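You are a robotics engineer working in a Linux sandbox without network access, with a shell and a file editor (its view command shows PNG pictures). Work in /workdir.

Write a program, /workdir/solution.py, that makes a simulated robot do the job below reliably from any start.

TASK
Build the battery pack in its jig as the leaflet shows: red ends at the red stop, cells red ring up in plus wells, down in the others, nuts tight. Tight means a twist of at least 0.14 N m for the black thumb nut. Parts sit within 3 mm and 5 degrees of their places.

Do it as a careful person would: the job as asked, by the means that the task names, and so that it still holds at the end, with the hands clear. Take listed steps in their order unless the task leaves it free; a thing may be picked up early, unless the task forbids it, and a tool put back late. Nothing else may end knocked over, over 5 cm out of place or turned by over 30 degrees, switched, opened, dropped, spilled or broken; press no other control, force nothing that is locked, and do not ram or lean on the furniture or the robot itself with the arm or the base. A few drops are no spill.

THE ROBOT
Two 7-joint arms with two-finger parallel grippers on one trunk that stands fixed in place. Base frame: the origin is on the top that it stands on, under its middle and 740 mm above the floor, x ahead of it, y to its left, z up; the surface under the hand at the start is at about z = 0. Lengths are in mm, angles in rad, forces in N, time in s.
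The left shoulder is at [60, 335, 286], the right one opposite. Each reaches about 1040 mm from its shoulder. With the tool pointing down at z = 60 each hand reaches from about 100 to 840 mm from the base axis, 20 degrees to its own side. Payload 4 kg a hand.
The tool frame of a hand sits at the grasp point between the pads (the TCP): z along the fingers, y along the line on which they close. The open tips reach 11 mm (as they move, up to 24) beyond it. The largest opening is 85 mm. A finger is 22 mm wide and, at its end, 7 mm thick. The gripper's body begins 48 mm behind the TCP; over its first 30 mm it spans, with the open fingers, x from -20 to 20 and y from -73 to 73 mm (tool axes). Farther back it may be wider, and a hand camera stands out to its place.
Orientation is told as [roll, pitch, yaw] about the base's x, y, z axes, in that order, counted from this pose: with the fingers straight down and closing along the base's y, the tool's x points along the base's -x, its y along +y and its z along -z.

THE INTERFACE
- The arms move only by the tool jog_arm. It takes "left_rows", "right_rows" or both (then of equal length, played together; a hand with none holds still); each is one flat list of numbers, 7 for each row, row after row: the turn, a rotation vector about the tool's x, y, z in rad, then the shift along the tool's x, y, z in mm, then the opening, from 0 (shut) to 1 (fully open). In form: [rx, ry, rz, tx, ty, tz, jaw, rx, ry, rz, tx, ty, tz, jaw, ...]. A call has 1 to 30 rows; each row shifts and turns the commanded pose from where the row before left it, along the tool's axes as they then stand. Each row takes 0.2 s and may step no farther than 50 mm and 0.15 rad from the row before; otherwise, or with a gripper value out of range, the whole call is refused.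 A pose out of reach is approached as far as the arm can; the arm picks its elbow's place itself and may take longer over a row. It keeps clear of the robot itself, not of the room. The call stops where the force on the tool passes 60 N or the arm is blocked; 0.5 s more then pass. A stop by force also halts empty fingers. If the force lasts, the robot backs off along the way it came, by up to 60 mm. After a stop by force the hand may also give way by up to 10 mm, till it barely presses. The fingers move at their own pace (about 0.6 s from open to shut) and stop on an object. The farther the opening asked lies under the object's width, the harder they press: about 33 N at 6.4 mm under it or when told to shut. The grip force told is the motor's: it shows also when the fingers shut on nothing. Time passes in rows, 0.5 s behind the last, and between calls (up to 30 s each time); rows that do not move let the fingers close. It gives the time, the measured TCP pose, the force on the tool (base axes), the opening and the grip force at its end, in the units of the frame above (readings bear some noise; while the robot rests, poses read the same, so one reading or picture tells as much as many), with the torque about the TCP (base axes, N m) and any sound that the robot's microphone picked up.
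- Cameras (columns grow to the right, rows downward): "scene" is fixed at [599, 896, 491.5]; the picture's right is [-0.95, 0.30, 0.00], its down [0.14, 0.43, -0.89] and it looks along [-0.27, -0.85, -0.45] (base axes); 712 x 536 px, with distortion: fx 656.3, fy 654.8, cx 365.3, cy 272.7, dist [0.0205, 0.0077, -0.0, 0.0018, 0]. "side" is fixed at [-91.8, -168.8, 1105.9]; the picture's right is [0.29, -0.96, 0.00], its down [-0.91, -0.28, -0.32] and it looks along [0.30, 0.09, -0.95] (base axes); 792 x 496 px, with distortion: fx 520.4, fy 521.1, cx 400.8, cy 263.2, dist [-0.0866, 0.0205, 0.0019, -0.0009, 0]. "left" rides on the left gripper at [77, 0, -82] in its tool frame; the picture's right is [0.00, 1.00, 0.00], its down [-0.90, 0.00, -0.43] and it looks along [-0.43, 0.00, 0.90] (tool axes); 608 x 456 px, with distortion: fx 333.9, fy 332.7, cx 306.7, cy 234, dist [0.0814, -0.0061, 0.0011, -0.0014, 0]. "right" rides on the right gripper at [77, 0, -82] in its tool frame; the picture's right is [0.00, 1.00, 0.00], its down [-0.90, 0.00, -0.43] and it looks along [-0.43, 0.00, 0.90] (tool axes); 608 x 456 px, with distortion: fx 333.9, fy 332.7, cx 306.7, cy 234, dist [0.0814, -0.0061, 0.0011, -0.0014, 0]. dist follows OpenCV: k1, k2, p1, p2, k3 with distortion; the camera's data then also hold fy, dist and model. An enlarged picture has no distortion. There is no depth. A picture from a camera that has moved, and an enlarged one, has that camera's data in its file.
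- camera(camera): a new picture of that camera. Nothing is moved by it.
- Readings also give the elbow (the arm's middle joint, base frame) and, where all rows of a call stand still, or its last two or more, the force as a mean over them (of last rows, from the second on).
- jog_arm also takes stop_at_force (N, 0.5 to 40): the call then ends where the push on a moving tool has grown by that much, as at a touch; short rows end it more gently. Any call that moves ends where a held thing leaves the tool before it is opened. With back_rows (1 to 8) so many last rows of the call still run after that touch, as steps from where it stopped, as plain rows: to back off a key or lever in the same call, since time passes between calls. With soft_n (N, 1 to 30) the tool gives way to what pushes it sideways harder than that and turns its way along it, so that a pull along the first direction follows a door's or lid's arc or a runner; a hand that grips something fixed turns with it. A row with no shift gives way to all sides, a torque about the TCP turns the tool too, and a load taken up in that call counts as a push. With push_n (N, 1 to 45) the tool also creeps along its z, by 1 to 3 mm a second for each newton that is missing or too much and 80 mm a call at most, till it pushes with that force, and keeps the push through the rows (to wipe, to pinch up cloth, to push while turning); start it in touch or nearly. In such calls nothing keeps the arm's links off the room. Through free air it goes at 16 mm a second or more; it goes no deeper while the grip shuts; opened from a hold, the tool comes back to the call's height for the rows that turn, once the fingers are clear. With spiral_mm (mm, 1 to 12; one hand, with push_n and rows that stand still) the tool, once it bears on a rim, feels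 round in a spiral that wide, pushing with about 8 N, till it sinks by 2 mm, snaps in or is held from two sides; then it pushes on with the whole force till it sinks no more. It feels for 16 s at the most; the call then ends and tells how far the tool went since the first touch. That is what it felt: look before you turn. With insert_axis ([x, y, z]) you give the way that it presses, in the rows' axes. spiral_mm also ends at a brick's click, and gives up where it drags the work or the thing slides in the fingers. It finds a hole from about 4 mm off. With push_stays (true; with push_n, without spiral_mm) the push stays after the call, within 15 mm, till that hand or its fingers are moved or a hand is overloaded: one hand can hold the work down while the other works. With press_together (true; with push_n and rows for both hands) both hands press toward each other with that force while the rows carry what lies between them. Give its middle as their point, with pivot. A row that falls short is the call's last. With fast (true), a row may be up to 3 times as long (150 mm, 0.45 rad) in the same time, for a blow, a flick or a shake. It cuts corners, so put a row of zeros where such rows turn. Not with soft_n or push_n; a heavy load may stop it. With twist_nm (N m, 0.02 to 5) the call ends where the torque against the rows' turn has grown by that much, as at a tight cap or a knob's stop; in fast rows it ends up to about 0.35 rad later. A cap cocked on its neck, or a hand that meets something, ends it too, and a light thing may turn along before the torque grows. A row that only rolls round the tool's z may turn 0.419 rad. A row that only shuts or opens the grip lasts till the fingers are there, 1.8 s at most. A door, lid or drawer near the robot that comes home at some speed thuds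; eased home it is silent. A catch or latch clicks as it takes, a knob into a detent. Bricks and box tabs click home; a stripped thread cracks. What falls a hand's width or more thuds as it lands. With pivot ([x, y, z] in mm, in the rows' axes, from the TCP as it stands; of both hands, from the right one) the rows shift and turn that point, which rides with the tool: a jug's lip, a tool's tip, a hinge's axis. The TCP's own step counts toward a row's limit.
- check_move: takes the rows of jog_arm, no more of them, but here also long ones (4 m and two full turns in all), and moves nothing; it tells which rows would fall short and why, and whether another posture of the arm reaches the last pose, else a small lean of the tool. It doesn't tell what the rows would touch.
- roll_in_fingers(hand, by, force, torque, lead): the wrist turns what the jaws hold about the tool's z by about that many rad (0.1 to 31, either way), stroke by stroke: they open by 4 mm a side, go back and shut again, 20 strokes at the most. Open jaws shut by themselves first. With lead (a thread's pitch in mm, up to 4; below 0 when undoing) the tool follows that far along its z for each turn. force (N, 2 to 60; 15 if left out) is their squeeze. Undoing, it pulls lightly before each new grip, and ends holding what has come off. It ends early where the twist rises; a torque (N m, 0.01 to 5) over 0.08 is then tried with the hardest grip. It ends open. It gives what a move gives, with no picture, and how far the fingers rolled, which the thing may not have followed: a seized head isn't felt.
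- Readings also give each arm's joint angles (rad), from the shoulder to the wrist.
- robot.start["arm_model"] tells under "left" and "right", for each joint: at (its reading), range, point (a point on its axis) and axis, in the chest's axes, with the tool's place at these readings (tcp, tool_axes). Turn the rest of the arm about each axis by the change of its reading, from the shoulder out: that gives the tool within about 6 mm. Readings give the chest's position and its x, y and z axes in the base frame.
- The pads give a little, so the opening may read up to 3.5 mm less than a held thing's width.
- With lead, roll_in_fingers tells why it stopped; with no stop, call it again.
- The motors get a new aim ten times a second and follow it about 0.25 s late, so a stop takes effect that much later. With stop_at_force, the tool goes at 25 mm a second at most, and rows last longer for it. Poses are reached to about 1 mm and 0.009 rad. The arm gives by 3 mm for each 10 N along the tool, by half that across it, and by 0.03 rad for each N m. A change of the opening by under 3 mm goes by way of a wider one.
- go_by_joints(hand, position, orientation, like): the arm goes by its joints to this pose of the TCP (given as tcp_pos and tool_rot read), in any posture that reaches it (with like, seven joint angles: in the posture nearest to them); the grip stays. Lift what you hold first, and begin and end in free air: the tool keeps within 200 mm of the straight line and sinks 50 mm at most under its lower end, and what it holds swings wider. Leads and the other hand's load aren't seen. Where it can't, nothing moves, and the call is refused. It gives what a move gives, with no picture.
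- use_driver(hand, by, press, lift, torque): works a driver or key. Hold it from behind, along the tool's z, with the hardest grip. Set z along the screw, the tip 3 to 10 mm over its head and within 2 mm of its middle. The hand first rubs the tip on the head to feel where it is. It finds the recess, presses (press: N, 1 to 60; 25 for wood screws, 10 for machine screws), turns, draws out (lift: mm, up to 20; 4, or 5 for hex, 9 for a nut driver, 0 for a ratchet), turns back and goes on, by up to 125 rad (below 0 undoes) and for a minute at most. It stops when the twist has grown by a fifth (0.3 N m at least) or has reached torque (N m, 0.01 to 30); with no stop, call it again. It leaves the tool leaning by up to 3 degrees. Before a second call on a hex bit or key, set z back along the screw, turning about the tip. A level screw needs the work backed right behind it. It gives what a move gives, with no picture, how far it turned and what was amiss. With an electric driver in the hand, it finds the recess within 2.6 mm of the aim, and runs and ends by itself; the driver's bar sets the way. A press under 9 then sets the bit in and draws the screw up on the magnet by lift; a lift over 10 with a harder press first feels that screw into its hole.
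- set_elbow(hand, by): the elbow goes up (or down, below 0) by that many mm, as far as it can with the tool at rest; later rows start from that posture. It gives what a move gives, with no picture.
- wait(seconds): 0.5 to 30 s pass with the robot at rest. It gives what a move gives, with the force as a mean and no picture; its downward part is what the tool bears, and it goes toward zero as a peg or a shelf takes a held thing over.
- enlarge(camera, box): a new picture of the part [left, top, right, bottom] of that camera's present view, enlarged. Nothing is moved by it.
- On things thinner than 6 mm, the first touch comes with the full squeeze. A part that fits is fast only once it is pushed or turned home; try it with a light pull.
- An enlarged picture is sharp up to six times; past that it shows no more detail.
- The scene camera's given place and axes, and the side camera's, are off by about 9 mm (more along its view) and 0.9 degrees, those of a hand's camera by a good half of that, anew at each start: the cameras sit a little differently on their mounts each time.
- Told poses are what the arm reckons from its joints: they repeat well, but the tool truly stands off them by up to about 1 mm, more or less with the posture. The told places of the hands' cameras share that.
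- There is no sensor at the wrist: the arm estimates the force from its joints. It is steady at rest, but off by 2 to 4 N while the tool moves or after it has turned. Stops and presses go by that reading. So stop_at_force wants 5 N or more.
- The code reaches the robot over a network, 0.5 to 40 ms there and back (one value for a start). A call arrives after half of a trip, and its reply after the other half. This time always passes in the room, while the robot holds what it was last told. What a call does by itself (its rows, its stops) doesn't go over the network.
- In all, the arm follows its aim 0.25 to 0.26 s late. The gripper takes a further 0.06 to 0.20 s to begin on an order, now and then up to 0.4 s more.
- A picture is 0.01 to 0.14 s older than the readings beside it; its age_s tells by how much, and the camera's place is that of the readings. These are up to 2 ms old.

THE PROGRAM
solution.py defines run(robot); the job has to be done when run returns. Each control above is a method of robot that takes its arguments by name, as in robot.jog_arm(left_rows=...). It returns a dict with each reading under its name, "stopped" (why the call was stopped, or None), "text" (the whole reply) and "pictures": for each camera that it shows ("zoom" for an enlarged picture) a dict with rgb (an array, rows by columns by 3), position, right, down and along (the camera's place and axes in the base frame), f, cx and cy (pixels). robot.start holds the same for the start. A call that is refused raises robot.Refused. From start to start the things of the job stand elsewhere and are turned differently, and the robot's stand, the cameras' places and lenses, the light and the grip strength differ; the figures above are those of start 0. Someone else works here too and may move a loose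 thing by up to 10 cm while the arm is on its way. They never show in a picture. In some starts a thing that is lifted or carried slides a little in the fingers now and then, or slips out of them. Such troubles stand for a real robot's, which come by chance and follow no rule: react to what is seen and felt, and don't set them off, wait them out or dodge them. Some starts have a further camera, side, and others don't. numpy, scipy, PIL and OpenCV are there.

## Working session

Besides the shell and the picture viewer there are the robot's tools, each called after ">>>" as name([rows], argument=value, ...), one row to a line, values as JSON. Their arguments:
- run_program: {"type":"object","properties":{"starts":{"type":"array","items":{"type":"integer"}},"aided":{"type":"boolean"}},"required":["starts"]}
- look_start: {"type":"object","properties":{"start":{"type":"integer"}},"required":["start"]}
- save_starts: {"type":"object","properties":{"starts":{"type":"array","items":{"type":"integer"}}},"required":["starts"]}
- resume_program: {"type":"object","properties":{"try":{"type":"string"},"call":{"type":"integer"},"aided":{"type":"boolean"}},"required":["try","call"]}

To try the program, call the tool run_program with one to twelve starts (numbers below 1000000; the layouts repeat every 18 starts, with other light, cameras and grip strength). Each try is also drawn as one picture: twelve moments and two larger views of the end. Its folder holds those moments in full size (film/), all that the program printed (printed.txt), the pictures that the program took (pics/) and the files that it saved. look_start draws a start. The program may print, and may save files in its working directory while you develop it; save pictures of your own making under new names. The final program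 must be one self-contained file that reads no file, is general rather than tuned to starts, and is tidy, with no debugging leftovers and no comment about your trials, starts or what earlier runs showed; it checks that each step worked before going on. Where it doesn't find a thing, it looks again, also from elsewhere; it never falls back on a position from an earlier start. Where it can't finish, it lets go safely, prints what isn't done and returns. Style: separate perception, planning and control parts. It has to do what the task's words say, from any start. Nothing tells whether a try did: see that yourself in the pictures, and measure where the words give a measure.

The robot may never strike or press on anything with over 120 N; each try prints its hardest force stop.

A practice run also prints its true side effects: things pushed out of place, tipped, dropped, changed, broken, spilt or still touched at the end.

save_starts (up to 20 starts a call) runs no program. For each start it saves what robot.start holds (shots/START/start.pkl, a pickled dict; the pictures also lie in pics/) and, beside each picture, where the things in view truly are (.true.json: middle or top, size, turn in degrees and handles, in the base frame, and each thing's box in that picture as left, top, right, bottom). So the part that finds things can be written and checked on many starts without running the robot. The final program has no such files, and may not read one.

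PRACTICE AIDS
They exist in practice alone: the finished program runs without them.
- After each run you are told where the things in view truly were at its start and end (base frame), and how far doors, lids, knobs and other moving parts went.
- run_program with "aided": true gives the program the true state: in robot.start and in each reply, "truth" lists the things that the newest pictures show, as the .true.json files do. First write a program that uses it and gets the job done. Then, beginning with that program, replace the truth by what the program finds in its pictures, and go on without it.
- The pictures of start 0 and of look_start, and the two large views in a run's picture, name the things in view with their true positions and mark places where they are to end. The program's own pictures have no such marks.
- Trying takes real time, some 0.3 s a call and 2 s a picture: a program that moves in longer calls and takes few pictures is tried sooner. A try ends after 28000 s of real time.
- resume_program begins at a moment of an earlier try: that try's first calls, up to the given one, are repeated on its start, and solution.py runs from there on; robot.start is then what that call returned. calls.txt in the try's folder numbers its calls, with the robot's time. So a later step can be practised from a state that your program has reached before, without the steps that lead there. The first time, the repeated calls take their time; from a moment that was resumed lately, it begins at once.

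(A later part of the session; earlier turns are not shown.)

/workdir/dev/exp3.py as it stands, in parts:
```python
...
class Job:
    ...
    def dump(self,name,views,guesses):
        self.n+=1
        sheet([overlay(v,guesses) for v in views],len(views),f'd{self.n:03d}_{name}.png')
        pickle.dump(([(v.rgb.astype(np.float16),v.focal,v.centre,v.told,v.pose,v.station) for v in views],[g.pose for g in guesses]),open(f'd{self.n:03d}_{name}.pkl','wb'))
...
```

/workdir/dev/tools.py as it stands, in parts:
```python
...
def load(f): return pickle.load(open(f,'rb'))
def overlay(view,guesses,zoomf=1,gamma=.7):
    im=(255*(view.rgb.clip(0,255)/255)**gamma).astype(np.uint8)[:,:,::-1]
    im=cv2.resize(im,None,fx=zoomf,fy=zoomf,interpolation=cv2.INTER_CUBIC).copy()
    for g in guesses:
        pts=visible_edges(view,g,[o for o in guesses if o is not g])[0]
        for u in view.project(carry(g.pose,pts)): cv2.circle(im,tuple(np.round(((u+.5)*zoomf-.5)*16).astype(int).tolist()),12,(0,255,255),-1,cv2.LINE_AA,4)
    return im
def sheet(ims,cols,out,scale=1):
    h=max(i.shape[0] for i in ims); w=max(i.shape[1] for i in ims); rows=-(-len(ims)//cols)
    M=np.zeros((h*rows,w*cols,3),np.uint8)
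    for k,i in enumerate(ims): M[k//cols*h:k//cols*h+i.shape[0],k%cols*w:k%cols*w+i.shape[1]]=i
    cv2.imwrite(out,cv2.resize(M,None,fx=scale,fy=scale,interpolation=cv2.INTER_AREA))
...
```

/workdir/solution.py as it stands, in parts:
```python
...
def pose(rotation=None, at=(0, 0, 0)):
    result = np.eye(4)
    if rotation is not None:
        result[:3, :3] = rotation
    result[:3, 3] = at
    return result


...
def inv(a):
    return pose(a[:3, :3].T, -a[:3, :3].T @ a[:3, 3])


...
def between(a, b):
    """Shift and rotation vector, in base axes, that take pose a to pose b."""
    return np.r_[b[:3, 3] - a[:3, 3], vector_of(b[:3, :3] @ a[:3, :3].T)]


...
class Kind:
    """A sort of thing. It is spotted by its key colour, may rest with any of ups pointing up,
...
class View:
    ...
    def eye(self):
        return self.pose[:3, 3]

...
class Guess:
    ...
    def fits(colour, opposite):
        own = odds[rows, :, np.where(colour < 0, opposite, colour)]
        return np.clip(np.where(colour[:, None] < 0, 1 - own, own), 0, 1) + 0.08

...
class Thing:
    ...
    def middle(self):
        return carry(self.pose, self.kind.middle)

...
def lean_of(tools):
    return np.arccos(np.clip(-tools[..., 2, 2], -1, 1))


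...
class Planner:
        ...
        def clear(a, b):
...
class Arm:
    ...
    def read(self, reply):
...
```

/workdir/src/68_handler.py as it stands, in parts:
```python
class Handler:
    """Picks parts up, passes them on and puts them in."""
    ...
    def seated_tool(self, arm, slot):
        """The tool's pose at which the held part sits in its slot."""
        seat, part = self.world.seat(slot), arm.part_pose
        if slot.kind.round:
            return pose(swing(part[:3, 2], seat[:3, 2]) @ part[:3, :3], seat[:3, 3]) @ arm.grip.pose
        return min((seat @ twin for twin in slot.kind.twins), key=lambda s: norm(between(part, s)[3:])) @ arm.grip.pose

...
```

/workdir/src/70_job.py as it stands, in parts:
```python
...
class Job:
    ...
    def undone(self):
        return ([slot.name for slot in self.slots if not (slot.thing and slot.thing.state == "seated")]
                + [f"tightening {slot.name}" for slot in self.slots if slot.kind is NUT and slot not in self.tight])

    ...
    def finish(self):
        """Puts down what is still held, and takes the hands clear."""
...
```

```bash
cd /workdir && cat > dev/hook.py <<'E'
# ---- development hook: logging, recording, checkpoints ----
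import pickle, os, time, io, traceback, warnings
exec(open('/workdir/dev/tools.py').read())
_G = globals()
_NAMED = {id(v): k for k, v in list(_G.items()) if isinstance(v, Kind) or isinstance(v, type) and v.__module__ == Kind.__module__}
class _H: calls = 0; clock = 0; depth = 0; out = None; fits = []; shots = 0; job = None; truth = {}; dir = '.'; quiet=False
def log(*a):
    if _H.out is None: _H.out = open(_H.dir + '/log.txt', 'w')
    for d in DEBUG:
        if not _H.quiet or d[0].strip() in ('ACCEPT',): print('      .', *d, file=_H.out)
    DEBUG.clear()
    print('%4d %6.0f %s' % (_H.calls, _H.clock, ' ' * _H.depth), *a, file=_H.out, flush=True)
def fmt(step): return str(np.round(np.asarray(step) * [1, 1, 1, 1e3, 1e3, 1e3], 1))
def rel(a, b): return between(np.eye(4), inv(a) @ b)
def _pack(reply):
    r = dict(reply); r['pictures'] = {k: dict(p, rgb=cv2.imencode('.png', np.asarray(p['rgb']))[1]) for k, p in reply.get('pictures', {}).items()}
    return r
def _unpack(r):
    r = dict(r); r['pictures'] = {k: dict(p, rgb=cv2.imdecode(p['rgb'], 1)) for k, p in r['pictures'].items()}
    return r
class Proxy:
    def __init__(s, robot):
        s.r, s.start, s.Refused = robot, robot.start, robot.Refused
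        s.f = open('calls.pkl', 'wb'); pickle.dump((_H.calls, 'start', {}, _pack(robot.start)), s.f)
    def __getattr__(s, name):
        def call(**k):
            _H.calls += 1
            try: reply = getattr(s.r, name)(**k)
            except s.Refused as e:
                pickle.dump((_H.calls, name, k, str(e)), s.f); s.f.flush(); log('REFUSED', name, str(e)[:300]); raise
            pickle.dump((_H.calls, name, k, _pack(reply)), s.f); s.f.flush()
            _note(name, k, reply)
            return reply
        return call
def _note(name, k, reply):
    _H.clock = reply.get('clock', _H.clock)
    if 'truth' in reply and name == 'enlarge': _H.truth = reply['truth']
    if reply.get('stopped') or any('out of reach' in key for key in reply) or name == 'roll_in_fingers' or 'sound' in reply.get('text', '').lower():
        log('  !', name, reply.get('stopped'), {q: v for q, v in reply.items() if 'reach' in q or 'roll' in q or 'sound' in q.lower() or 'felt' in q or 'sank' in q})
class _P(pickle.Pickler):
    def persistent_id(s, o):
        if isinstance(o, Proxy) or o is getattr(_H.job, 'refused', _H): return 'robot' if isinstance(o, Proxy) else 'refused'
        return _NAMED.get(id(o))
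def restore(path, robot):
    class U(pickle.Unpickler):
        def persistent_load(s, k): return robot if k == 'robot' else robot.Refused if k == 'refused' else _G[k]
    return U(open(path, 'rb')).load()
def _d(o):
    if isinstance(o, Thing): return f'{o.kind.name}@{o.middle.round(1)}^{math.degrees(math.acos(np.clip(o.pose[2,2],-1,1))):.0f}'
    if isinstance(o, Arm): return o.side
    if isinstance(o, Slot): return o.name
    if isinstance(o, Kind): return o.name
    if isinstance(o, Pick): return f'{_d(o.thing)} {_d(o.reach)}'
    if isinstance(o, Reach): return f'{o.arm.side}{o.tool[:3,3].round()}/{math.degrees(lean_of(o.tool)):.0f} op{o.opening:.0f}'
    if isinstance(o, Handover): return _d(o.give)
    if isinstance(o, (list, tuple)): return ','.join(map(_d, o))
    if isinstance(o, np.ndarray): return fmt(rel(np.eye(4), o)) if o.shape == (4, 4) else str(o.round(1)) if o.size < 4 else ''
    return str(o) if isinstance(o, (int, float, bool, type(None))) else ''
_fit = fit
def fit(guesses, views, span):
    before = [g.pose for g in guesses]; cams = [v.pose for v in views]
    r = _fit(guesses, views, span)
    _H.fits = _H.fits[-5:] + [(list(guesses), [copy.copy(v) for v in views], before, cams)]
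    return r
def _wrap(cls, name, shot=False):
    f = getattr(cls, name)
    def g(s, *a, **k):
        log(name, *map(_d, a)); _H.depth += 1; _H.fits = []; t = time.process_time(); r = None
        try:
            r = f(s, *a, **k); return r
        finally:
            if shot and _H.fits:
                gs, vs, before, cams = _H.fits[-1]; _H.shots += 1
                sheet([overlay(v, gs) for v in vs], len(vs), f'{_H.dir}/o{_H.calls:04d}_{name}.jpg')
                log('  fit', *[f'sup {q.support:.2f}/{q.count} {fmt(between(b, q.pose))}' for q, b in zip(gs, before)], 'cam', fmt(between(cams[-1], vs[-1].pose)))
            t = time.process_time() - t
            if _d(r) not in ('None', '') or t > 8 and cls is not Handler: log('  ->', _d(r), '%.0fs' % t if t > 3 else '')
            elif name in ('check_target', 'check_again'): log('  ->', _d(a[1]))
            _H.depth -= 1
    setattr(cls, name, g)
for n in ('pick', 'hand_over', 'set_down', 'insert', 'lower', 'tighten', 'check_seat', 'post_observer'): _wrap(Handler, n)
for n in ('survey', 'find', 'look_at'): _wrap(Scout, n)
for n in ('check_target', 'check_again', 'check_grip', 'sight_handover', 'sight_slot', 'sight_seat', 'sight_nut'): _wrap(Scout, n, True)
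_lower = Handler.lower
def lower(s, arm, slot, feel):
    r = _lower(s, arm, slot, feel); log('   height over seat %.1f' % (arm.pose[2, 3] - s.seated_tool(arm, slot)[2, 3]), arm.force); return r
Handler.lower = lower
_grip = Handler.grip
def grip(s, arm, thing, g):
    try: _grip(s, arm, thing, g)
    finally: log('   shut %.1f of %.1f' % (arm.opening, g.width))
Handler.grip = grip
_advance, _recover = Job.advance, Job.recover
def advance(s):
    _H.job = s
    _P(open(f'{_H.dir}/ck{_H.calls:04d}.pkl', 'wb')).dump(s)
    if not getattr(_H, 'listed', 0):
        _H.listed = 1; log('WORLD', *map(_d, s.world.things)); log('mounts', *[fmt(rel(np.eye(4), a.mount)) for a in s.crew.arms])
    if os.path.exists('/workdir/dev/halt'): raise KeyboardInterrupt
    _advance(s)
def recover(s, *a):
    e = sys.exc_info()[1]; log('SETBACK', e, '|', ' < '.join(f.name for f in traceback.extract_tb(e.__traceback__)[::-1] if f.name not in ('g', 'advance', 'run')) if e else '')
    _recover(s, *a)
Job.advance, Job.recover = advance, recover
def go(robot, ck=None):
    if ck:
        job = restore(ck, robot); job.scout.survey = lambda: None
        _H.job = job
        def once(): del job.scout.survey
        job.scout.survey = once
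    else: job = Job(robot)
    try: job.run()
    except Exception: log(traceback.format_exc()); raise
    finally:
        job.finish(); log('END', job.undone(), 'cpu %.0f' % time.process_time()); print('UNDONE', job.undone(), 'clock', _H.clock)
def run(robot):
    ck = open('/workdir/dev/resume').read().strip() if os.path.exists('/workdir/dev/resume') else None
    if ck: _H.calls = int(ck[-8:-4])
    go(Proxy(robot), ck)
E
cat > dev/replay.py <<'E'
# offline replay of a recorded run from a checkpoint: python3 dev/replay.py RUNDIR CK [LASTCALL]
import glob,sys,os
for f in sorted(glob.glob('/workdir/src/*.py'))+['/workdir/dev/hook.py']: exec(compile(open(f).read(),f,'exec'))
class Done(BaseException): pass
class Tape(Proxy):
    class Refused(Exception): pass
    def __init__(s,d,at,last=10**9):
        s.f=open(d+'/calls.pkl','rb'); s.last=last
        while True:
            n,name,k,r=pickle.load(s.f)
            if not isinstance(r,str): s.start=r
            if n>=at: break
        s.start=_unpack(s.start); _H.calls=at
    def __getattr__(s,name):
        def call(**k):
            try: n,nm,kk,r=pickle.load(s.f)
            except EOFError: raise Done
            if nm!=name or n>s.last: log('TAPE ENDS',n,nm,'asked',name); raise Done
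            _H.calls=n
            if isinstance(r,str): raise s.Refused(r)
            _note(name,k,r); return _unpack(r)
        return call
def opened(d,at,last=10**9):
    os.makedirs('/workdir/tmp/rp',exist_ok=True); _H.dir='/workdir/tmp/rp'; _H.out=sys.stdout; _H.listed=at>0
    t=Tape(d,at,last); job=restore(f'{d}/ck{at:04d}.pkl',t) if at else Job(t); _H.job=job
    return job
if __name__=='__main__':
    job=opened(sys.argv[1],*map(int,sys.argv[2:4]))
    if int(sys.argv[2]):
        def once(): del job.scout.survey
        job.scout.survey=once
    try: job.run()
    except Done: log('done')
E
cat > dev/build.sh <<'E'
#!/bin/bash
# usage: dev/build.sh [extra files]  -> solution.py
cd /workdir; python3 - "$@" <<'P'
import sys,glob
fs=sorted(glob.glob('src/*.py'))+sys.argv[1:]
open('solution.py','w').write('\n\n\n'.join(open(f).read().strip('\n') for f in fs)+'\n')
P
E
dev/build.sh dev/hook.py && OMP_NUM_THREADS=1 python3 -c "import solution" && echo ok
```

```text
ok
```

>>> run_program(starts=[0,2])

```text
start 0: the program ran to its end; ended at 1484 s after 1144 calls; force stops 0; side effects: none; picture: runs/014_start0/film.png
truly, at the start (base frame, mm): cell case middle [502.0, -379.0, 58.0], turned -161.0 degrees; white cell frame middle [473.0, -58.0, 9.0], turned 77.0 degrees; green balance board middle [291.0, -301.0, 23.0], turned 78.0 degrees; blue pack cover middle [148.0, -220.0, 14.0], turned 174.0 degrees; red-ringed cell middle [415.0, 370.0, 41.0], turned -109.0 degrees; red-ringed cell middle [415.0, 289.0, 41.0], turned 49.0 degrees; red-ringed cell middle [395.0, 200.0, 41.0], turned -90.0 degrees; red-ringed cell middle [570.0, 433.0, 35.0], turned -140.0 degrees; red-ringed cell middle [489.0, 116.0, 35.0], turned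 41.0 degrees; red-ringed cell middle [494.0, 190.0, 41.0], turned 39.0 degrees; orange cell link middle [205.0, 372.0, 10.0], turned 6.0 degrees; orange cell link middle [329.0, 411.0, 7.0], turned -28.0 degrees; orange cell link middle [459.0, 414.0, 7.0], turned -158.0 degrees; black thumb nut middle [140.0, 175.0, 6.0], turned -28.0 degrees; black thumb nut middle [192.0, 28.0, 6.0], turned 50.0 degrees; leaflet middle [665.0, -18.0, 133.0], turned -81.0 degrees
truly, at the end (base frame, mm): cell case middle [360.0, -10.0, 62.0], turned -90.0 degrees; white cell frame middle [473.0, -58.0, 9.0], turned 77.0 degrees; green balance board middle [291.0, -301.0, 23.0], turned 78.0 degrees; blue pack cover middle [148.0, -220.0, 14.0], turned 174.0 degrees; red-ringed cell middle [121.0, -20.0, 35.0], turned -92.0 degrees; red-ringed cell middle [359.0, -47.0, 47.0], turned 80.0 degrees; red-ringed cell middle [240.0, -60.0, 35.0], turned -8.0 degrees; red-ringed cell middle [360.0, -72.0, 47.0], turned 61.0 degrees; red-ringed cell middle [360.0, -22.0, 47.0], turned 10.0 degrees; red-ringed cell middle [359.0, 28.0, 47.0], turned -7.0 degrees; orange cell link middle [205.0, 372.0, 10.0], turned 6.0 degrees; orange cell link middle [329.0, 411.0, 7.0], turned -28.0 degrees; orange cell link middle [459.0, 414.0, 7.0], turned -158.0 degrees; black thumb nut middle [140.0, 175.0, 6.0], turned -28.0 degrees; black thumb nut middle [192.0, 28.0, 6.0], turned 50.0 degrees
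solution.py:1996: UserWarning: Gimbal lock detected. Setting third angle to zero since it is not possible to uniquely determine all angles.
  if not all(arm.swing_to(way) for way in ways):
UNDONE ['a cell, ring down, in well 4', 'a cell, ring down, in well 6', 'the frame', 'link 1', 'link 2', 'link 3', 'the balance board', 'the cover', 'the nut at the red end', 'the nut at the white end', 'tightening the nut at the red end', 'tightening the nut at the white end'] clock 1484.2

start 2: the program crashed; ended at 139 s after 64 calls; force stops 0; side effects: none; picture: runs/014_start2/film.png
truly, at the start (base frame, mm): cell case middle [475.0, -125.0, 54.0], turned -146.0 degrees; white cell frame middle [456.0, -372.0, 15.0], turned -13.0 degrees; green balance board middle [319.0, -316.0, 23.0], turned 90.0 degrees; blue pack cover middle [206.0, -137.0, 13.0], turned 138.0 degrees; red-ringed cell middle [425.0, 342.0, 41.0], turned -74.0 degrees; red-ringed cell middle [316.0, 243.0, 41.0], turned -169.0 degrees; red-ringed cell middle [255.0, 18.0, 35.0], turned -175.0 degrees; red-ringed cell middle [474.0, 311.0, 41.0], turned -101.0 degrees; red-ringed cell middle [467.0, 265.0, 41.0], turned -89.0 degrees; red-ringed cell middle [468.0, 195.0, 41.0], turned -89.0 degrees; orange cell link middle [481.0, 433.0, 7.0], turned -107.0 degrees; orange cell link middle [495.0, 3.0, 7.0], turned 5.0 degrees; orange cell link middle [404.0, 161.0, 13.0], turned -35.0 degrees; black thumb nut middle [121.0, 255.0, 6.0], turned -92.0 degrees; black thumb nut middle [179.0, 251.0, 6.0], turned -71.0 degrees; leaflet middle [681.0, -67.0, 133.0], turned -91.0 degrees
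truly, at the end (base frame, mm): cell case middle [475.0, -125.0, 54.0], turned -146.0 degrees; white cell frame middle [456.0, -372.0, 15.0], turned -13.0 degrees; green balance board middle [319.0, -316.0, 23.0], turned 90.0 degrees; blue pack cover middle [206.0, -137.0, 13.0], turned 138.0 degrees; red-ringed cell middle [425.0, 342.0, 41.0], turned -74.0 degrees; red-ringed cell middle [316.0, 243.0, 41.0], turned -169.0 degrees; red-ringed cell middle [255.0, 18.0, 35.0], turned -175.0 degrees; red-ringed cell middle [474.0, 311.0, 41.0], turned -101.0 degrees; red-ringed cell middle [467.0, 265.0, 41.0], turned -89.0 degrees; red-ringed cell middle [468.0, 195.0, 41.0], turned -89.0 degrees; orange cell link middle [481.0, 433.0, 7.0], turned -107.0 degrees; orange cell link middle [495.0, 3.0, 7.0], turned 5.0 degrees; orange cell link middle [404.0, 161.0, 13.0], turned -35.0 degrees; black thumb nut middle [121.0, 255.0, 6.0], turned -92.0 degrees; black thumb nut middle [179.0, 251.0, 6.0], turned -71.0 degrees
UNDONE ['the case in the jig', 'a cell, ring up, in well 1', 'a cell, ring up, in well 3', 'a cell, ring up, in well 5', 'a cell, ring down, in well 2', 'a cell, ring down, in well 4', 'a cell, ring down, in well 6', 'the frame', 'link 1', 'link 2', 'link 3', 'the balance board', 'the cover', 'the nut at the red end', 'the nut at the white end', 'tightening the nut at the red end', 'tightening the nut at the white end'] clock 138.8
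Traceback (most recent call last):
  File "solution.py", line 2671, in run
    go(Proxy(robot), ck)
    ~~^^^^^^^^^^^^^^^^^^
  File "solution.py", line 2664, in go
    try: job.run()
         ~~~~~~~^^
  File "solution.py", line 2444, in run
    self.scout.survey()
    ~~~~~~~~~~~~~~~~~^^
  File "solution.py", line 2622, in g
    r = f(s, *a, **k); return r
  File "solution.py", line 2066, in survey
    detect(self.world, [view for _, view in views], SEARCH_ORDER)
    ~~~~~~^^^^^^^^^^^^^^^^^^^^^^^^^^^^^^^^^^^^^^^^^^^^^^^^^^^^^^^
  File "solution.py", line 1165, in detect
    found += [(*c, best) for c in candidates(kind, seen_in.view, pixels, best, world, random)]
                                  ~~~~~~~~~~^^^^^^^^^^^^^^^^^^^^^^^^^^^^^^^^^^^^^^^^^^^^^^^^^
  File "solution.py", line 1143, in candidates
    yield appraise(thing, score, evidence, world), thing
          ~~~~~~~~^^^^^^^^^^^^^^^^^^^^^^^^^^^^^^^
  File "solution.py", line 1132, in appraise
    DEBUG.append((thing.kind.name, thing.middle.round(), round(math.degrees(math.acos(min(1,thing.pose[2,2])))), 'sc', round(score, 2), len(views), round(worth, 2)))
                                                                            ~~~~~~~~~^^^^^^^^^^^^^^^^^^^^^^^^
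ValueError: math domain error
```

```bash
cd /workdir; wc -l runs/014_start0/log.txt; grep -v '^      \.' runs/014_start0/log.txt | cut -c1-210 | head -150
```

```text
825 runs/014_start0/log.txt
   0      0  survey
  64    100   find leaflet,jig
  64    100     -> None 41s
  64    100  WORLD leaflet@[649.  -24.1 100. ]^0 bin@[682.5 572.8  35.1]^0 cell holder@[366.  271.6   4. ]^0 parts holder@[ 324.2 -307.6    2.2]^0 jig@[361.3  -8.8   5.7]^0 cell case@[ 501.3 -377.6   25.8]^2 pa
  64    100  mounts [-3.8 -3.9 -4.8  4.   7.3 -0.9] [-1.9  2.2 -2.5  4.2 -8.2  3.4]
  64    100  pick cell case@[ 501.3 -377.6   25.8]^2 right[ 502. -378.   44.]/2 op54
  66    139   check_target right cell case@[ 501.3 -377.6   25.8]^2
  69    140      fit sup 0.92/197 [-0.  -0.1  0.1  0.3  0.8  0.4] cam [ 0.  0. -0.  0. -0. -0.]
  69    140      -> cell case@[ 501.  -377.7   26.2]^3
  70    141   check_again right cell case@[ 501.  -377.7   26.2]^3 
  72    142      fit sup 0.94/394 [-0.2 -0.1 -0.  -0.8  3.3 -0.2] cam [ 0.   0.1 -0.1  0.1 -0.3  0. ]
  72    142      -> cell case@[ 500.8 -377.8   26.2]^3
  76    147      shut 32.0 of 32.0
  79    150   check_grip right
  81    152      fit sup 0.90/95 [  1.5   0.8  -0.3   1.6 -10.7   4.3] cam [ 0. -0.  0. -0. -0.  0.]
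  81    152  insert right[361. -10.  49.]/0 op40 the case in the jig
  82    155   post_observer right[361. -10.  49.]/0 op40 the case in the jig
  83    160      -> left 
  83    160   check_grip right
  85    161      fit sup 0.88/95 [ 0.   0.4 -0.2  2.4  9.  -0.1] cam [-0. -0.  0. -0. -0. -0.]
  86    162   sight_slot right left the case in the jig 4.0
  91    164      fit sup 0.93/535 [ 0.  -0.1  0.2 -1.9 -2.9 -0.3] sup 0.92/334 [-1.3  1.4 -0.3 -2.  -1.2 -0.1] cam [ 0.5  1.5  1.3  1.6 -4.2 -1.8]
  92    166   sight_slot right left the case in the jig 1.5
  96    167      fit sup 0.92/535 [-0.1 -0.1 -0.   0.8  2.8  0.1] sup 0.84/330 [-0.   1.   0.1 -2.4 -2.3  0. ] cam [ 0.4  0.9  0.7  3.6 -1.9 -0.9]
  97    168   sight_slot right left the case in the jig 1.2
 101    169      fit sup 0.95/553 [ 0.1  0.  -0.  -0.4 -0.7 -0.2] sup 0.88/342 [ 0.1  0.3  0.2 -1.  -2.1  0.3] cam [ 0.6  1.   0.9  3.6 -1.6 -1. ]
 102    170   lower right the case in the jig False
 103    173      ! jog_arm stopped in row 10 (right hand): the force on the tool changed by as much as was asked; the commanded pose now lies on the row's line, as far along as the tool got {}
 103    173      height over seat 8.1 [ 4.2 -0.6  2.1]
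 104    174   sight_slot right left the case in the jig 4.0
 108    174      fit sup 0.65/421 [  0.5   3.3   0.6  86.6 -17.3  -0.6] sup 0.94/351 [-0.3 -2.5  0.  -0.5 -0.4 -0.3] cam [ 1.8  0.6  1.2  0.6  0.1 -1.4]
 109    176   sight_slot right left the case in the jig 1.5
 113    177      fit sup 0.64/416 [ 0.   0.1 -0.1  0.9 -0.4 -0. ] sup 0.96/368 [-0.1 -0.5 -0.1  0.6 -1.  -0.4] cam [ 1.4  0.7  0.8 -0.7 -0.1 -0.7]
 114    178   lower right the case in the jig True
 115    181      ! jog_arm stopped in row 11 (right hand): the force on the tool changed by as much as was asked; the commanded pose now lies on the row's line, as far along as the tool got {}
 116    185      ! jog_arm stopped in row 2 (right hand): it sank and bears again, or is held from two sides; the commanded pose is now the measured one {}
 116    185      height over seat 0.2 [ 3.3 -3.3  0.4]
 121    190   check_seat right,left the case in the jig
 121    190    sight_seat right,left the case in the jig
 124    192       fit sup 0.90/558 [-0.1 -0.4 -0.3  1.2  3.6  2.1] sup 0.92/371 [ 0.1  0.1 -0.2  1.1 -1.   1.2] cam [ 1.3  0.5  0.2 -0.4  0.7 -1.2]
 124    192       -> [ 0.4 -0.2 -0.1 -4.6  0.1  0.9] 
 124    192  pick cell@[570.3 434.3  35. ]^0 left[570. 434.  70.]/0 op43
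 125    195   check_target left cell@[570.3 434.3  35. ]^0
 128    196      fit sup 0.85/102 [-0.  -0.  -0.  -0.3  0.1 -0.2] cam [ 0.  0.  0.  0. -0.  0.]
 128    196      -> cell@[570.  433.1  34.9]^0
 129    198   check_again left cell@[570.  433.1  34.9]^0 
 131    199      fit sup 0.81/241 [-0.  -0.1  0.  -0.1 -0.1  7.3] cam [ 0.  -0.  -0.1 -0.1 -0.   0. ]
 131    199      -> cell@[570.  433.1  34.9]^0
 135    204      shut 21.2 of 21.0
 138    208   check_grip left
 140    209      fit sup 0.69/96 [-0.3 -0.1 -0.5  8.9  5.   0.1] cam [ 0. -0.  0. -0. -0.  0.]
 140    209  insert left[359. -72.  83.]/0 op29 a cell, ring up, in well 1
 142    219   post_observer left[359. -72.  83.]/0 op29 a cell, ring up, in well 1
 143    222      -> right 
 143    222   check_grip left
 145    223      fit sup 0.95/126 [0.2 0.1 0.4 5.5 4.  0. ] cam [-0. -0. -0. -0.  0.  0.]
 146    224   sight_slot left right a cell, ring up, in well 1 4.0
 151    226      fit sup 0.89/278 [ 0.  -0.2 -0.1 -3.5 -0.6  0. ] sup 0.85/603 [ 0.5 -0.6 -0.1  2.7  3.3 -0.1] cam [ 0.3  0.1  0.  -5.3  2.2 -0.8]
 152    228   sight_slot left right a cell, ring up, in well 1 1.5
 156    229      fit sup 0.88/262 [-0.1  0.   0.   0.8  2.2  0. ] sup 0.83/636 [-0.3 -0.1  0.3  2.4  1.7 -0.5] cam [ 0.2 -0.5 -0.4 -3.8  3.2 -1. ]
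 157    230   lower left a cell, ring up, in well 1 False
 158    236      ! jog_arm stopped in row 28 (left hand): the force on the tool changed by as much as was asked; the commanded pose now lies on the row's line, as far along as the tool got {}
 158    236      height over seat 0.3 [-1.  -0.6  0.8]
 163    242   check_seat left,right a cell, ring up, in well 1
 163    242    sight_seat left,right a cell, ring up, in well 1
 166    243       fit sup 0.84/108 [  1.1  -0.3  -0.1 -12.9 -11.5  -0. ] sup 0.88/474 [ 0.3  0.6 -0.2  0.5 -0.2  0.7] cam [ 1.2 -0.5 -0.1 -3.8  3.7  0.4]
 166    243       -> [  0.8   0.8   0.2  11.4 -13.4  -0.7] 
 166    243  pick cell@[490.6 116.6  35.2]^0 left[491. 117.  70.]/0 op43
 167    245   check_target left cell@[490.6 116.6  35.2]^0
 170    246      fit sup 0.80/94 [ -0.1   0.1  -0.    1.6   0.1 -35.3] cam [ 0.  -0.   0.  -0.4 -0.   0. ]
 170    246      -> cell@[489.3 116.5  34.9]^0
 171    249   check_again left cell@[489.3 116.5  34.9]^0 
 173    250      fit sup 0.77/229 [-0.1  0.1 -0.   1.3 -0.1 11.2] cam [ 0.   0.1 -0.   0.2  0.1 -0.1]
 173    250      -> cell@[489.3 116.4  34.9]^0
 177    255      shut 20.8 of 21.0
 180    259   check_grip left
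 182    260      fit sup 0.78/105 [ 0.3 -0.4 -0.3 -6.8  0.8  0. ] cam [-0. -0.  0.  0. -0.  0.]
 182    260  insert left[360. -22.  81.]/1 op29 a cell, ring up, in well 3
 183    262   post_observer left[360. -22.  81.]/1 op29 a cell, ring up, in well 3
 184    263      -> right 
 184    263   check_grip left
 186    264      fit sup 0.89/118 [ 0.7  0.4  0.2  3.6 -5.2  0. ] cam [-0. -0. -0. -0.  0.  0.]
 187    266   sight_slot left right a cell, ring up, in well 3 4.0
 192    268      fit sup 0.87/268 [ 0.2 -0.5  0.4 -2.5 -2.3 -0. ] sup 0.89/635 [0.1 0.1 0.3 2.7 0.1 1.4] cam [ 0.7 -0.5 -0.1 -2.4  2.7  0.9]
 193    270   sight_slot left right a cell, ring up, in well 3 1.5
 197    271      fit sup 0.88/270 [-0.2  0.1 -0.3 -1.   1.7  0. ] sup 0.89/639 [ 0.  -0.  -0.1  2.1 -0.2 -0.5] cam [ 0.6 -1.  -0.5 -0.9  2.7  0.3]
 197    271   lower left a cell, ring up, in well 3 False
 198    278      ! jog_arm stopped in row 29 (left hand): the force on the tool changed by as much as was asked; the commanded pose now lies on the row's line, as far along as the tool got {}
 198    278      height over seat 0.2 [ 0.9 -1.3  1. ]
 203    284   check_seat left,right a cell, ring up, in well 3
 203    284    sight_seat left,right a cell, ring up, in well 3
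 206    285       fit sup 0.90/137 [  0.5  -0.1   0.  -16.8  -9.3  -0.1] sup 0.87/604 [-0.1  0.5 -0.2  0.5  0.6 -0.4] cam [ 1.1 -0.7 -0.2 -1.4  2.7  1.1]
 206    285       -> [  0.6   0.5   0.2   9.9 -17.3   0.5] 
 206    285  pick cell@[494.4 191.4  40.6]^0 left[494. 191.  76.]/0 op43
 207    288   check_target left cell@[494.4 191.4  40.6]^0
 210    288      fit sup 0.77/92 [ -0.2   0.1   0.    1.2  -0.  -54.4] cam [ 0.  -0.  -0.  -0.3 -0.   0. ]
 210    288      -> cell@[493.8 190.6  40.6]^0
 211    291   check_again left cell@[493.8 190.6  40.6]^0 
 213    292      fit sup 0.72/209 [ -0.1   0.1   0.    1.1  -0.3 -25.6] cam [ 0.1  0.  -0.   0.1  0.1 -0. ]
 213    292      -> cell@[493.7 190.5  40.6]^0
 217    299      shut 20.8 of 21.0
 220    302   check_grip left
 222    303      fit sup 0.86/114 [ 0.6 -0.   0.3 -0.  -4.6  0. ] cam [-0. -0. -0. -0.  0.  0.]
 222    303  insert left[360.  28.  83.]/0 op29 a cell, ring up, in well 5
 223    305   post_observer left[360.  28.  83.]/0 op29 a cell, ring up, in well 5
 224    306      -> right 
 224    306   check_grip left
 226    307      fit sup 0.82/110 [-0.3 -0.3  0.1 -4.4  5.1 -0. ] cam [ 0.  0. -0.  0. -0. -0.]
 227    309   sight_slot left right a cell, ring up, in well 5 4.0
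 232    311      fit sup 0.91/281 [ 0.5 -0.1 -3.  -0.6 -6.8 -0. ] sup 0.88/648 [-0.2  0.2 -0.3 -0.1  0.6  0.1] cam [ 0.5 -0.2 -0.6 -2.9  1.9  0.7]
 233    312   sight_slot left right a cell, ring up, in well 5 1.5
 237    314      fit sup 0.88/274 [ 0.1  0.1 -0.1 -0.3 -1.1 -0. ] sup 0.89/661 [-0.1  0.2  0.   0.8  0.7  0.5] cam [ 0.3  0.1 -0.2 -3.5  0.5  1.4]
 237    314   lower left a cell, ring up, in well 5 False
 238    320      ! jog_arm stopped in row 28 (left hand): the force on the tool changed by as much as was asked; the commanded pose now lies on the row's line, as far along as the tool got {}
 238    320      height over seat 0.2 [0.2 0.3 1.3]
 243    326   check_seat left,right a cell, ring up, in well 5
 243    326    sight_seat left,right a cell, ring up, in well 5
 246    326       fit sup 0.85/131 [  0.7  -0.4  -0.5 -19.1 -18.4  -0.1] sup 0.86/735 [ 0.   0.5 -0.6 -0.5 -1.2 -1.3] cam [ 0.5  0.2 -0.4 -4.   0.5  0.9]
 246    326       -> [  0.8   0.6   0.2  17.2 -18.6   1.3] 
 246    326  pick cell@[415.6 290.3  40.6]^0 left[416. 290.  76.]/0 op43
 247    332   check_target left cell@[415.6 290.3  40.6]^0
 250    333      fit sup 0.78/91 [ -0.3   0.2   0.    0.5   0.  -57.4] cam [ 0.  -0.  -0.  -0.1 -0.   0. ]
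 250    333      -> cell@[414.6 289.9  40.4]^0
 251    335   check_again left cell@[414.6 289.9  40.4]^0 
 253    336      fit sup 0.74/215 [ -0.2   0.2   0.1   0.4  -0.5 -29.7] cam [-0.  -0.  -0.1  0.1  0.2  0. ]
 253    336      -> cell@[414.6 289.9  40.5]^0
 257    341      shut 21.2 of 21.0
 260    345   check_grip left
 262    346      fit sup 0.88/117 [ 0.7  0.4  0.5  3.6 -4.   0. ] cam [-0. -0. -0. -0.  0.  0.]
 262    346  hand_over left[500.  69. 280.]/90 op37
 264    355   check_grip left
 266    356      fit sup 0.77/105 [ 0.2 -0.8  0.4 -2.4  0.   4. ] cam [-0.  0. -0.  0. -0. -0.]
 266    356   sight_handover left right
 269    357      fit sup 0.64/181 [-0.   0.   0.1 -0.9 -0.  -0.8] cam [-0.4 -0.8 -0.   0.  -0.3  0.2]
 269    357      -> [  500.6     0.9   281.3 -1211.8 -1215.6 -1208.4] 
 273    362      shut 20.8 of 21.0
 276    366   check_grip right
 278    367      fit sup 0.51/104 [ 1.9  5.7  3.6 79.2  0.8  3.1] cam [-0. -0. -0. -0. -0.  0.]
 278    367  insert right[360. -51.  79.]/2 op29 a cell, ring down, in well 2
 279    375   post_observer right[360. -51.  79.]/2 op29 a cell, ring down, in well 2
 280    381      -> left 
 280    381   check_grip right
 282    382      fit sup 0.84/147 [ 0.2 -0.3 -0.  62.6 -1.6  0.1] cam [-0.  0. -0. -0.  0. -0.]
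 283    384   sight_slot right left a cell, ring down, in well 2 4.0
 288    386      fit sup 0.80/256 [-0.  -1.1 -1.4 11.6 -0.9 -0.1] sup 0.82/685 [-0.2  0.8  0.6 -1.5 -2.7  2.6] cam [-0.1  1.   0.8  2.7  0.7  1.2]
 289    387   sight_slot right left a cell, ring down, in well 2 1.5
 293    388      fit sup 0.77/172 [-0.   0.3  0.3 -1.8 -0.8  0. ] sup 0.72/608 [ 0.1  0.7  0.3 -0.7 -3.3  4. ] cam [-0.5  2.3  1.1  2.9  2.9  5.7]
 294    390   sight_slot right left a cell, ring down, in well 2 1.2
 298    391      fit sup 0.75/159 [ 0.  -0.1 -0.1 -1.4 -1.3 -0. ] sup 0.64/550 [-0.   0.8  0.6 -0.4 -2.   1.7] cam [-0.4 -0.5 -0.  -0.2 -1.  -1.1]
 299    392   lower right a cell, ring down, in well 2 False
```

```bash
cd /workdir && grep -v '^      \.' runs/014_start0/log.txt | cut -c1-230 | sed -n '150,330p' | grep -v -e check_again -e check_target -e post_observer -e ' -> left' -e ' -> right' | sed 's/the force on the tool changed.*//' ; grep SETBACK runs/014_start0/log.txt | cut -c1-200
```

```text
 299    392   lower right a cell, ring down, in well 2 False
 300    394      ! jog_arm stopped in row 7 (right hand): 
 300    394      height over seat 31.5 [-2.4 -2.1  0.5]
 301    395   sight_slot right left a cell, ring down, in well 2 4.0
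 305    396      fit sup 0.66/163 [-0.3 -3.1 -2.2 47.2 -9.1 -0.1] sup 0.65/569 [-0.1  0.3 -0.3  0.2 -0.4 -1. ] cam [ 0.1 -1.4 -0.9  5.8  7.9  2.3]
 306    397   sight_slot right left a cell, ring down, in well 2 1.5
 310    398      fit sup 0.74/169 [-0.1  0.9  0.9  2.4 -5.1 -0.1] sup 0.66/602 [-0.1  0.7  0.5 -0.3 -2.4  4.5] cam [-0.3 -1.3 -0.7  3.2  4.7  0.1]
 311    399   lower right a cell, ring down, in well 2 True
 312    406      ! jog_arm stopped in row 28 (right hand): 
 312    406      height over seat -1.6 [ 1.  -1.4  1.6]
 317    411   check_seat right,left a cell, ring down, in well 2
 317    411    sight_seat right,left a cell, ring down, in well 2
 320    412       fit sup 0.65/71 [  0.2  -1.3  -0.6  22.7 -12.3   0.1] sup 0.49/496 [-0.1  1.3  0.7 -0.5 -0.9 -1.1] cam [-0.1 -0.1 -0.4 -0.7  0.  -2.5]
 320    412       -> [  2.6  -0.4   1.3  11.6 -23.1  -0.9] 
 320    412  pick cell@[393.6 199.8  47. ]^8 left[398. 202.  82.]/8 op43
 324    418      fit sup 0.74/73 [  4.1   0.7  -3.1  25.7 -83.9   0.6] cam [-0. -0.  0. -0.  0. -0.]
 324    418      -> cell@[394.6 200.1  40.6]^0
 327    421      fit sup 0.74/188 [ -0.3  -0.1   0.1   0.1  -0.4 -19.1] cam [-0.1  0.1 -0.1  0.1  0.2 -0.1]
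 327    421      -> cell@[394.8 200.   40.6]^0
 331    426      shut 21.2 of 21.0
 334    430   check_grip left
 336    431      fit sup 0.81/110 [-0.7  0.6 -1.1 19.2 -2.5  0.2] cam [ 0. -0.  0. -0. -0.  0.]
 336    431  set_down left[241. -41.  71.]/1 op35
 343    445     ! jog_arm stopped in row 11 (left hand): 
 350    451  pick cell@[240.9 -40.9  34.9]^0 left[241. -41.  70.]/0 op43
 354    456      fit sup 0.82/99 [ -0.2   0.1   0.    1.3   0.3 -43. ] cam [ 0.  -0.  -0.  -0.3 -0.1  0. ]
 354    456      -> cell@[240.7 -40.9  35. ]^0
 357    458      fit sup 0.80/233 [ -0.1   0.   -0.1   1.8   0.2 -13.9] cam [ 0.1  0.   0.1 -0.   0.1 -0.1]
 357    458      -> cell@[240.6 -41.   34.9]^0
 361    464      shut 21.2 of 21.0
 364    467   check_grip left
 366    468      fit sup 0.79/108 [ 0.7 -0.  -0.  -1.1 -2.9 -0. ] cam [-0. -0. -0. -0.  0.  0.]
 366    468  set_down left[240. -40.  71.]/0 op35
 372    476     ! jog_arm stopped in row 11 (left hand): 
 379    482  pick cell@[240.3 -40.8  34.9]^0 left[240. -41.  70.]/0 op43
 383    487      fit sup 0.82/100 [ -0.2   0.1   0.    1.4   0.2 -48.9] cam [ 0.  -0.  -0.  -0.4 -0.1  0. ]
 383    487      -> cell@[240.2 -40.7  35. ]^0
 386    490      fit sup 0.76/226 [-0.1  0.1 -0.   1.2  0.2 -9.1] cam [ 0.1  0.   0.   0.1 -0.  -0.1]
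 386    490      -> cell@[240.  -40.7  34.9]^0
 390    495      shut 21.2 of 21.0
 393    498   check_grip left
 395    499      fit sup 0.79/104 [-0.1  0.5 -0.5  1.5  5.3  0. ] cam [-0. -0.  0. -0.  0.  0.]
 395    499  set_down left[240. -40.  70.]/0 op35
 401    507     ! jog_arm stopped in row 12 (left hand): 
 408    513  pick cell@[240.6 -40.   34.9]^0 left[241. -40.  70.]/0 op43
 412    518      fit sup 0.82/97 [ -0.2   0.    0.    1.4   0.2 -39.3] cam [ 0.  -0.  -0.  -0.4 -0.1  0. ]
 412    518      -> cell@[240.6 -40.   35. ]^0
 415    521      fit sup 0.77/223 [  0.1  -0.1  -0.    1.4   0.2 -51. ] cam [-0.   0.1  0.1  0.   0.1 -0. ]
 415    521      -> cell@[240.6 -40.   34.9]^0
 419    526      shut 21.2 of 21.0
 422    529   check_grip left
 424    530      fit sup 0.83/111 [-0.3  0.5 -0.3 -0.5  5.2 -0. ] cam [-0. -0.  0. -0.  0.  0.]
 424    530  set_down left[240. -40.  70.]/0 op35
 430    538     ! jog_arm stopped in row 11 (left hand): 
 437    545  pick cell@[240.9 -40.4  34.9]^0 left[241. -40.  70.]/0 op43
 441    550      fit sup 0.82/97 [ -0.1   0.1  -0.    2.1   0.4 -30.5] cam [ 0.  -0.   0.  -0.5 -0.1  0. ]
 441    550      -> cell@[241.  -40.4  34.9]^0
 444    553      fit sup 0.76/224 [-0.2  0.2  0.1  2.   0.1 37.8] cam [ 0.  -0.  -0.1  0.  -0.  -0. ]
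 444    553      -> cell@[240.9 -40.4  35. ]^0
 448    558      shut 21.2 of 21.0
 451    561   check_grip left
 453    562      fit sup 0.87/119 [-0.6  0.1 -0.2 -3.8 14.9  0.1] cam [ 0.  0.  0.  0. -0. -0.]
 453    562  set_down left[240. -40.  70.]/1 op35
 459    571     ! jog_arm stopped in row 12 (left hand): 
 466    577  pick cell@[413.7 373.   38.2]^2 left[415. 373.  73.]/2 op43
 470    585      fit sup 0.75/85 [ -0.3  -0.    0.1   0.4   0.3 -76.2] cam [ 0.   0.  -0.1 -0.1 -0.1  0. ]
 470    585      -> cell@[414.4 370.3  40.3]^0
 473    588      fit sup 0.69/202 [ -0.1  -0.    0.    0.7  -0.6 -50.9] cam [-0.   0.1 -0.   0.1  0.3 -0. ]
 473    588      -> cell@[414.5 370.2  40.3]^0
 477    593      shut 20.8 of 21.0
 480    597   check_grip left
 482    598      fit sup 0.85/112 [ 0.1  0.   0.2 -2.1 -2.1 -0. ] cam [-0. -0. -0. -0. -0.  0.]
 482    598  set_down left[120. -20.  71.]/0 op35
 488    609     ! jog_arm stopped in row 11 (left hand): 
 495    615  pick cell@[240.9 -40.   34.9]^0 left[241. -40.  70.]/0 op43
 499    620      fit sup 0.84/99 [ -0.2   0.    0.    1.2   0.3 -45.9] cam [ 0.  -0.  -0.  -0.3 -0.1  0. ]
 499    620      -> cell@[240.4 -40.2  34.9]^0
 502    623      fit sup 0.81/235 [ -0.   -0.   -0.    1.6   0.1 -21.6] cam [ 0.  -0.   0.1 -0.1  0.   0. ]
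 502    623      -> cell@[240.4 -40.1  34.9]^0
 506    628      shut 21.2 of 21.0
 509    632   check_grip left
 511    633      fit sup 0.79/107 [-0.3  0.9 -0.5  2.3  3.4 -0. ] cam [-0. -0.  0. -0.  0.  0.]
 511    633  set_down left[240. -40.  71.]/0 op35
 517    640     ! jog_arm stopped in row 11 (left hand): 
 524    646  pick cell@[240.7 -40.5  34.9]^0 left[241. -40.  70.]/0 op43
 528    651      fit sup 0.83/97 [ -0.1   0.    0.    1.5   0.7 -37.7] cam [ 0.  -0.  -0.  -0.4 -0.2  0. ]
 528    651      -> cell@[240.4 -40.5  34.9]^0
 531    654      fit sup 0.81/234 [-0.2  0.1 -0.   1.7  0.2 11.3] cam [ 0.1  0.1 -0.   0.   0.1 -0.1]
 531    654      -> cell@[240.2 -40.6  34.9]^0
 535    659      shut 21.2 of 21.0
 538    663   check_grip left
 540    664      fit sup 0.82/112 [ 0.2  0.6 -0.5 -3.7  1.4 -0. ] cam [-0. -0.  0. -0.  0.  0.]
 540    664  set_down left[240. -40.  70.]/0 op35
 546    673     ! jog_arm stopped in row 12 (left hand): 
 553    680  pick cell@[241.4 -39.9  34.9]^0 left[241. -40.  70.]/0 op43
 557    684      fit sup 0.82/98 [ -0.1   0.1   0.    1.7   0.1 -28.5] cam [ 0.  -0.  -0.  -0.4 -0.   0. ]
 557    684      -> cell@[241.  -39.9  34.9]^0
 560    687      fit sup 0.82/239 [ -0.   -0.    0.1   1.7  -0.1 -50.3] cam [ 0.1  0.1 -0.1  0.  -0.  -0.1]
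 560    687      -> cell@[240.9 -40.   35. ]^0
 564    692      shut 20.8 of 21.0
 567    696   check_grip left
 569    697      fit sup 0.86/116 [ -0.1  -0.4  -0.1 -10.9   7.1  -0. ] cam [ 0.  0.  0.  0. -0. -0.]
 569    697  set_down left[240. -40.  70.]/1 op35
 575    705     ! jog_arm stopped in row 10 (left hand): 
 582    711  pick cell@[241.  -38.6  34.9]^0 left[241. -39.  70.]/0 op43
 586    718      fit sup 0.80/94 [ -0.1  -0.    0.    0.8   0.3 -31.3] cam [ 0.   0.  -0.  -0.2 -0.1  0. ]
 586    718      -> cell@[240.7 -39.   34.9]^0
 589    721      fit sup 0.78/231 [ 0.1 -0.  -0.1  1.2 -0.   0.9] cam [-0.   0.   0.1 -0.1  0.2 -0. ]
 589    721      -> cell@[240.7 -39.   34.9]^0
 593    727      shut 20.8 of 21.0
 596    730   check_grip left
 598    731      fit sup 0.81/105 [-0.8  0.4 -0.6  0.9  2.7 -0. ] cam [ 0. -0.  0. -0. -0.  0.]
 598    731  set_down left[241. -40.  70.]/0 op35
 604    740     ! jog_arm stopped in row 11 (left hand): 
 611    746  pick cell@[240.4 -40.3  34.9]^0 left[240. -40.  70.]/0 op43
 615    752      fit sup 0.81/97 [ -0.1  -0.    0.    0.6   0.3 -24. ] cam [ 0.   0.  -0.  -0.1 -0.1  0. ]
 615    752      -> cell@[240.3 -40.4  34.9]^0
 618    755      fit sup 0.81/234 [ 0.1 -0.  -0.   1.1  0.1 21.3] cam [-0.   0.   0.1 -0.1  0.2 -0. ]
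 618    755      -> cell@[240.4 -40.5  34.9]^0
 622    761      shut 21.2 of 21.0
 625    764   check_grip left
 627    765      fit sup 0.84/116 [ 0.1  0.7 -0.1  5.6 -7.2  0. ] cam [-0. -0.  0. -0.  0.  0.]
 627    765  set_down left[241. -40.  70.]/0 op35
 633    775     ! jog_arm stopped in row 12 (left hand): 
 640    781  pick cell@[240.6 -39.6  34.9]^0 left[241. -40.  70.]/0 op43
 644    788      fit sup 0.85/101 [ -0.    0.2   0.    2.2  -0.6 -32.9] cam [ 0.  -0.  -0.  -0.6  0.1  0. ]
 644    788      -> cell@[240.6 -39.6  34.9]^0
 647    791      fit sup 0.80/235 [-0.   0.2 -0.   1.8 -0.7 15.9] cam [-0.  -0.  -0.   0.1  0.1  0. ]
 647    791      -> cell@[240.6 -39.5  34.9]^0
 651    797      shut 20.8 of 21.0
 654    800   check_grip left
 656    801      fit sup 0.92/122 [-0.5  0.   0.  -0.4 13.3 -0. ] cam [ 0.  0.  0.  0. -0. -0.]
 656    801  set_down left[240. -39.  70.]/1 op35
 662    809     ! jog_arm stopped in row 11 (left hand): 
 669    815  pick cell@[241.1 -39.8  34.9]^0 left[241. -40.  70.]/0 op43
 673    823      fit sup 0.78/93 [  0.1   0.2  -0.    1.9  -1.3 -41.1] cam [-0.  -0.   0.  -0.5  0.3  0. ]
 673    823      -> cell@[241.2 -39.7  34.9]^0
 676    826      fit sup 0.74/218 [  0.1   0.2  -0.    1.9  -1.2 -21.7] cam [-0.   0.1 -0.   0.2 -0.1  0. ]
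 676    826      -> cell@[241.2 -39.8  34.9]^0
 680    831      shut 21.2 of 21.0
 683    834   check_grip left
 685    835      fit sup 0.91/124 [ 0.4  0.2 -0.  -0.8 -1.8  0. ] cam [-0.  0.  0.  0.  0.  0.]
 685    835  set_down left[240. -60.  70.]/0 op35
 691    844     ! jog_arm stopped in row 11 (left hand): 
 698    851  pick cell@[241.6 -59.5  34.9]^0 left[242. -59.  70.]/0 op43
 702    858      fit sup 0.83/98 [  0.1   0.2  -0.    2.   -1.  -44.6] cam [-0.  -0.   0.  -0.5  0.2  0. ]
 702    858      -> cell@[241.7 -59.5  34.9]^0
 705    861      fit sup 0.79/228 [-0.  -0.   0.1  2.1 -1.  13.3] cam [ 0.1  0.  -0.  -0.  -0.1 -0.1]
 705    861      -> cell@[241.5 -59.7  35. ]^0
 709    866      shut 21.2 of 21.0
 712    869   check_grip left
 714    870      fit sup 0.92/123 [ 1.2  3.  -5.7  4.9  5.   0. ] cam [ 0. -0.  0. -0. -0. -0.]
 714    870  set_down left[240. -61.  83.]/0 op35
```

```bash
cd /workdir && cd runs/014_start0 && ls o00* o01* o02* o03[0-2]* | tr '\n' ' '; python3 -c "
import cv2,numpy as np
ims=[cv2.imread(f) for f in ['o0091_sight_slot.jpg','o0101_sight_slot.jpg','o0113_sight_slot.jpg']]
cv2.imwrite('/workdir/tmp/a.png',np.vstack(ims))"
```

```text
o0069_check_target.jpg o0072_check_again.jpg o0081_check_grip.jpg o0085_check_grip.jpg o0091_sight_slot.jpg o0096_sight_slot.jpg o0101_sight_slot.jpg o0108_sight_slot.jpg o0113_sight_slot.jpg o0124_sight_seat.jpg o0128_check_target.jpg o0131_check_again.jpg o0140_check_grip.jpg o0145_check_grip.jpg o0151_sight_slot.jpg o0156_sight_slot.jpg o0166_sight_seat.jpg o0170_check_target.jpg o0173_check_again.jpg o0182_check_grip.jpg o0186_check_grip.jpg o0192_sight_slot.jpg o0197_sight_slot.jpg o0206_sight_seat.jpg o0210_check_target.jpg o0213_check_again.jpg o0222_check_grip.jpg o0226_check_grip.jpg o0232_sight_slot.jpg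 o0237_sight_slot.jpg o0246_sight_seat.jpg o0250_check_target.jpg o0253_check_again.jpg o0262_check_grip.jpg o0266_check_grip.jpg o0269_sight_handover.jpg o0278_check_grip.jpg o0282_check_grip.jpg o0288_sight_slot.jpg o0293_sight_slot.jpg o0298_sight_slot.jpg o0305_sight_slot.jpg o0310_sight_slot.jpg o0320_sight_seat.jpg o0324_check_target.jpg o0327_check_again.jpg 
```

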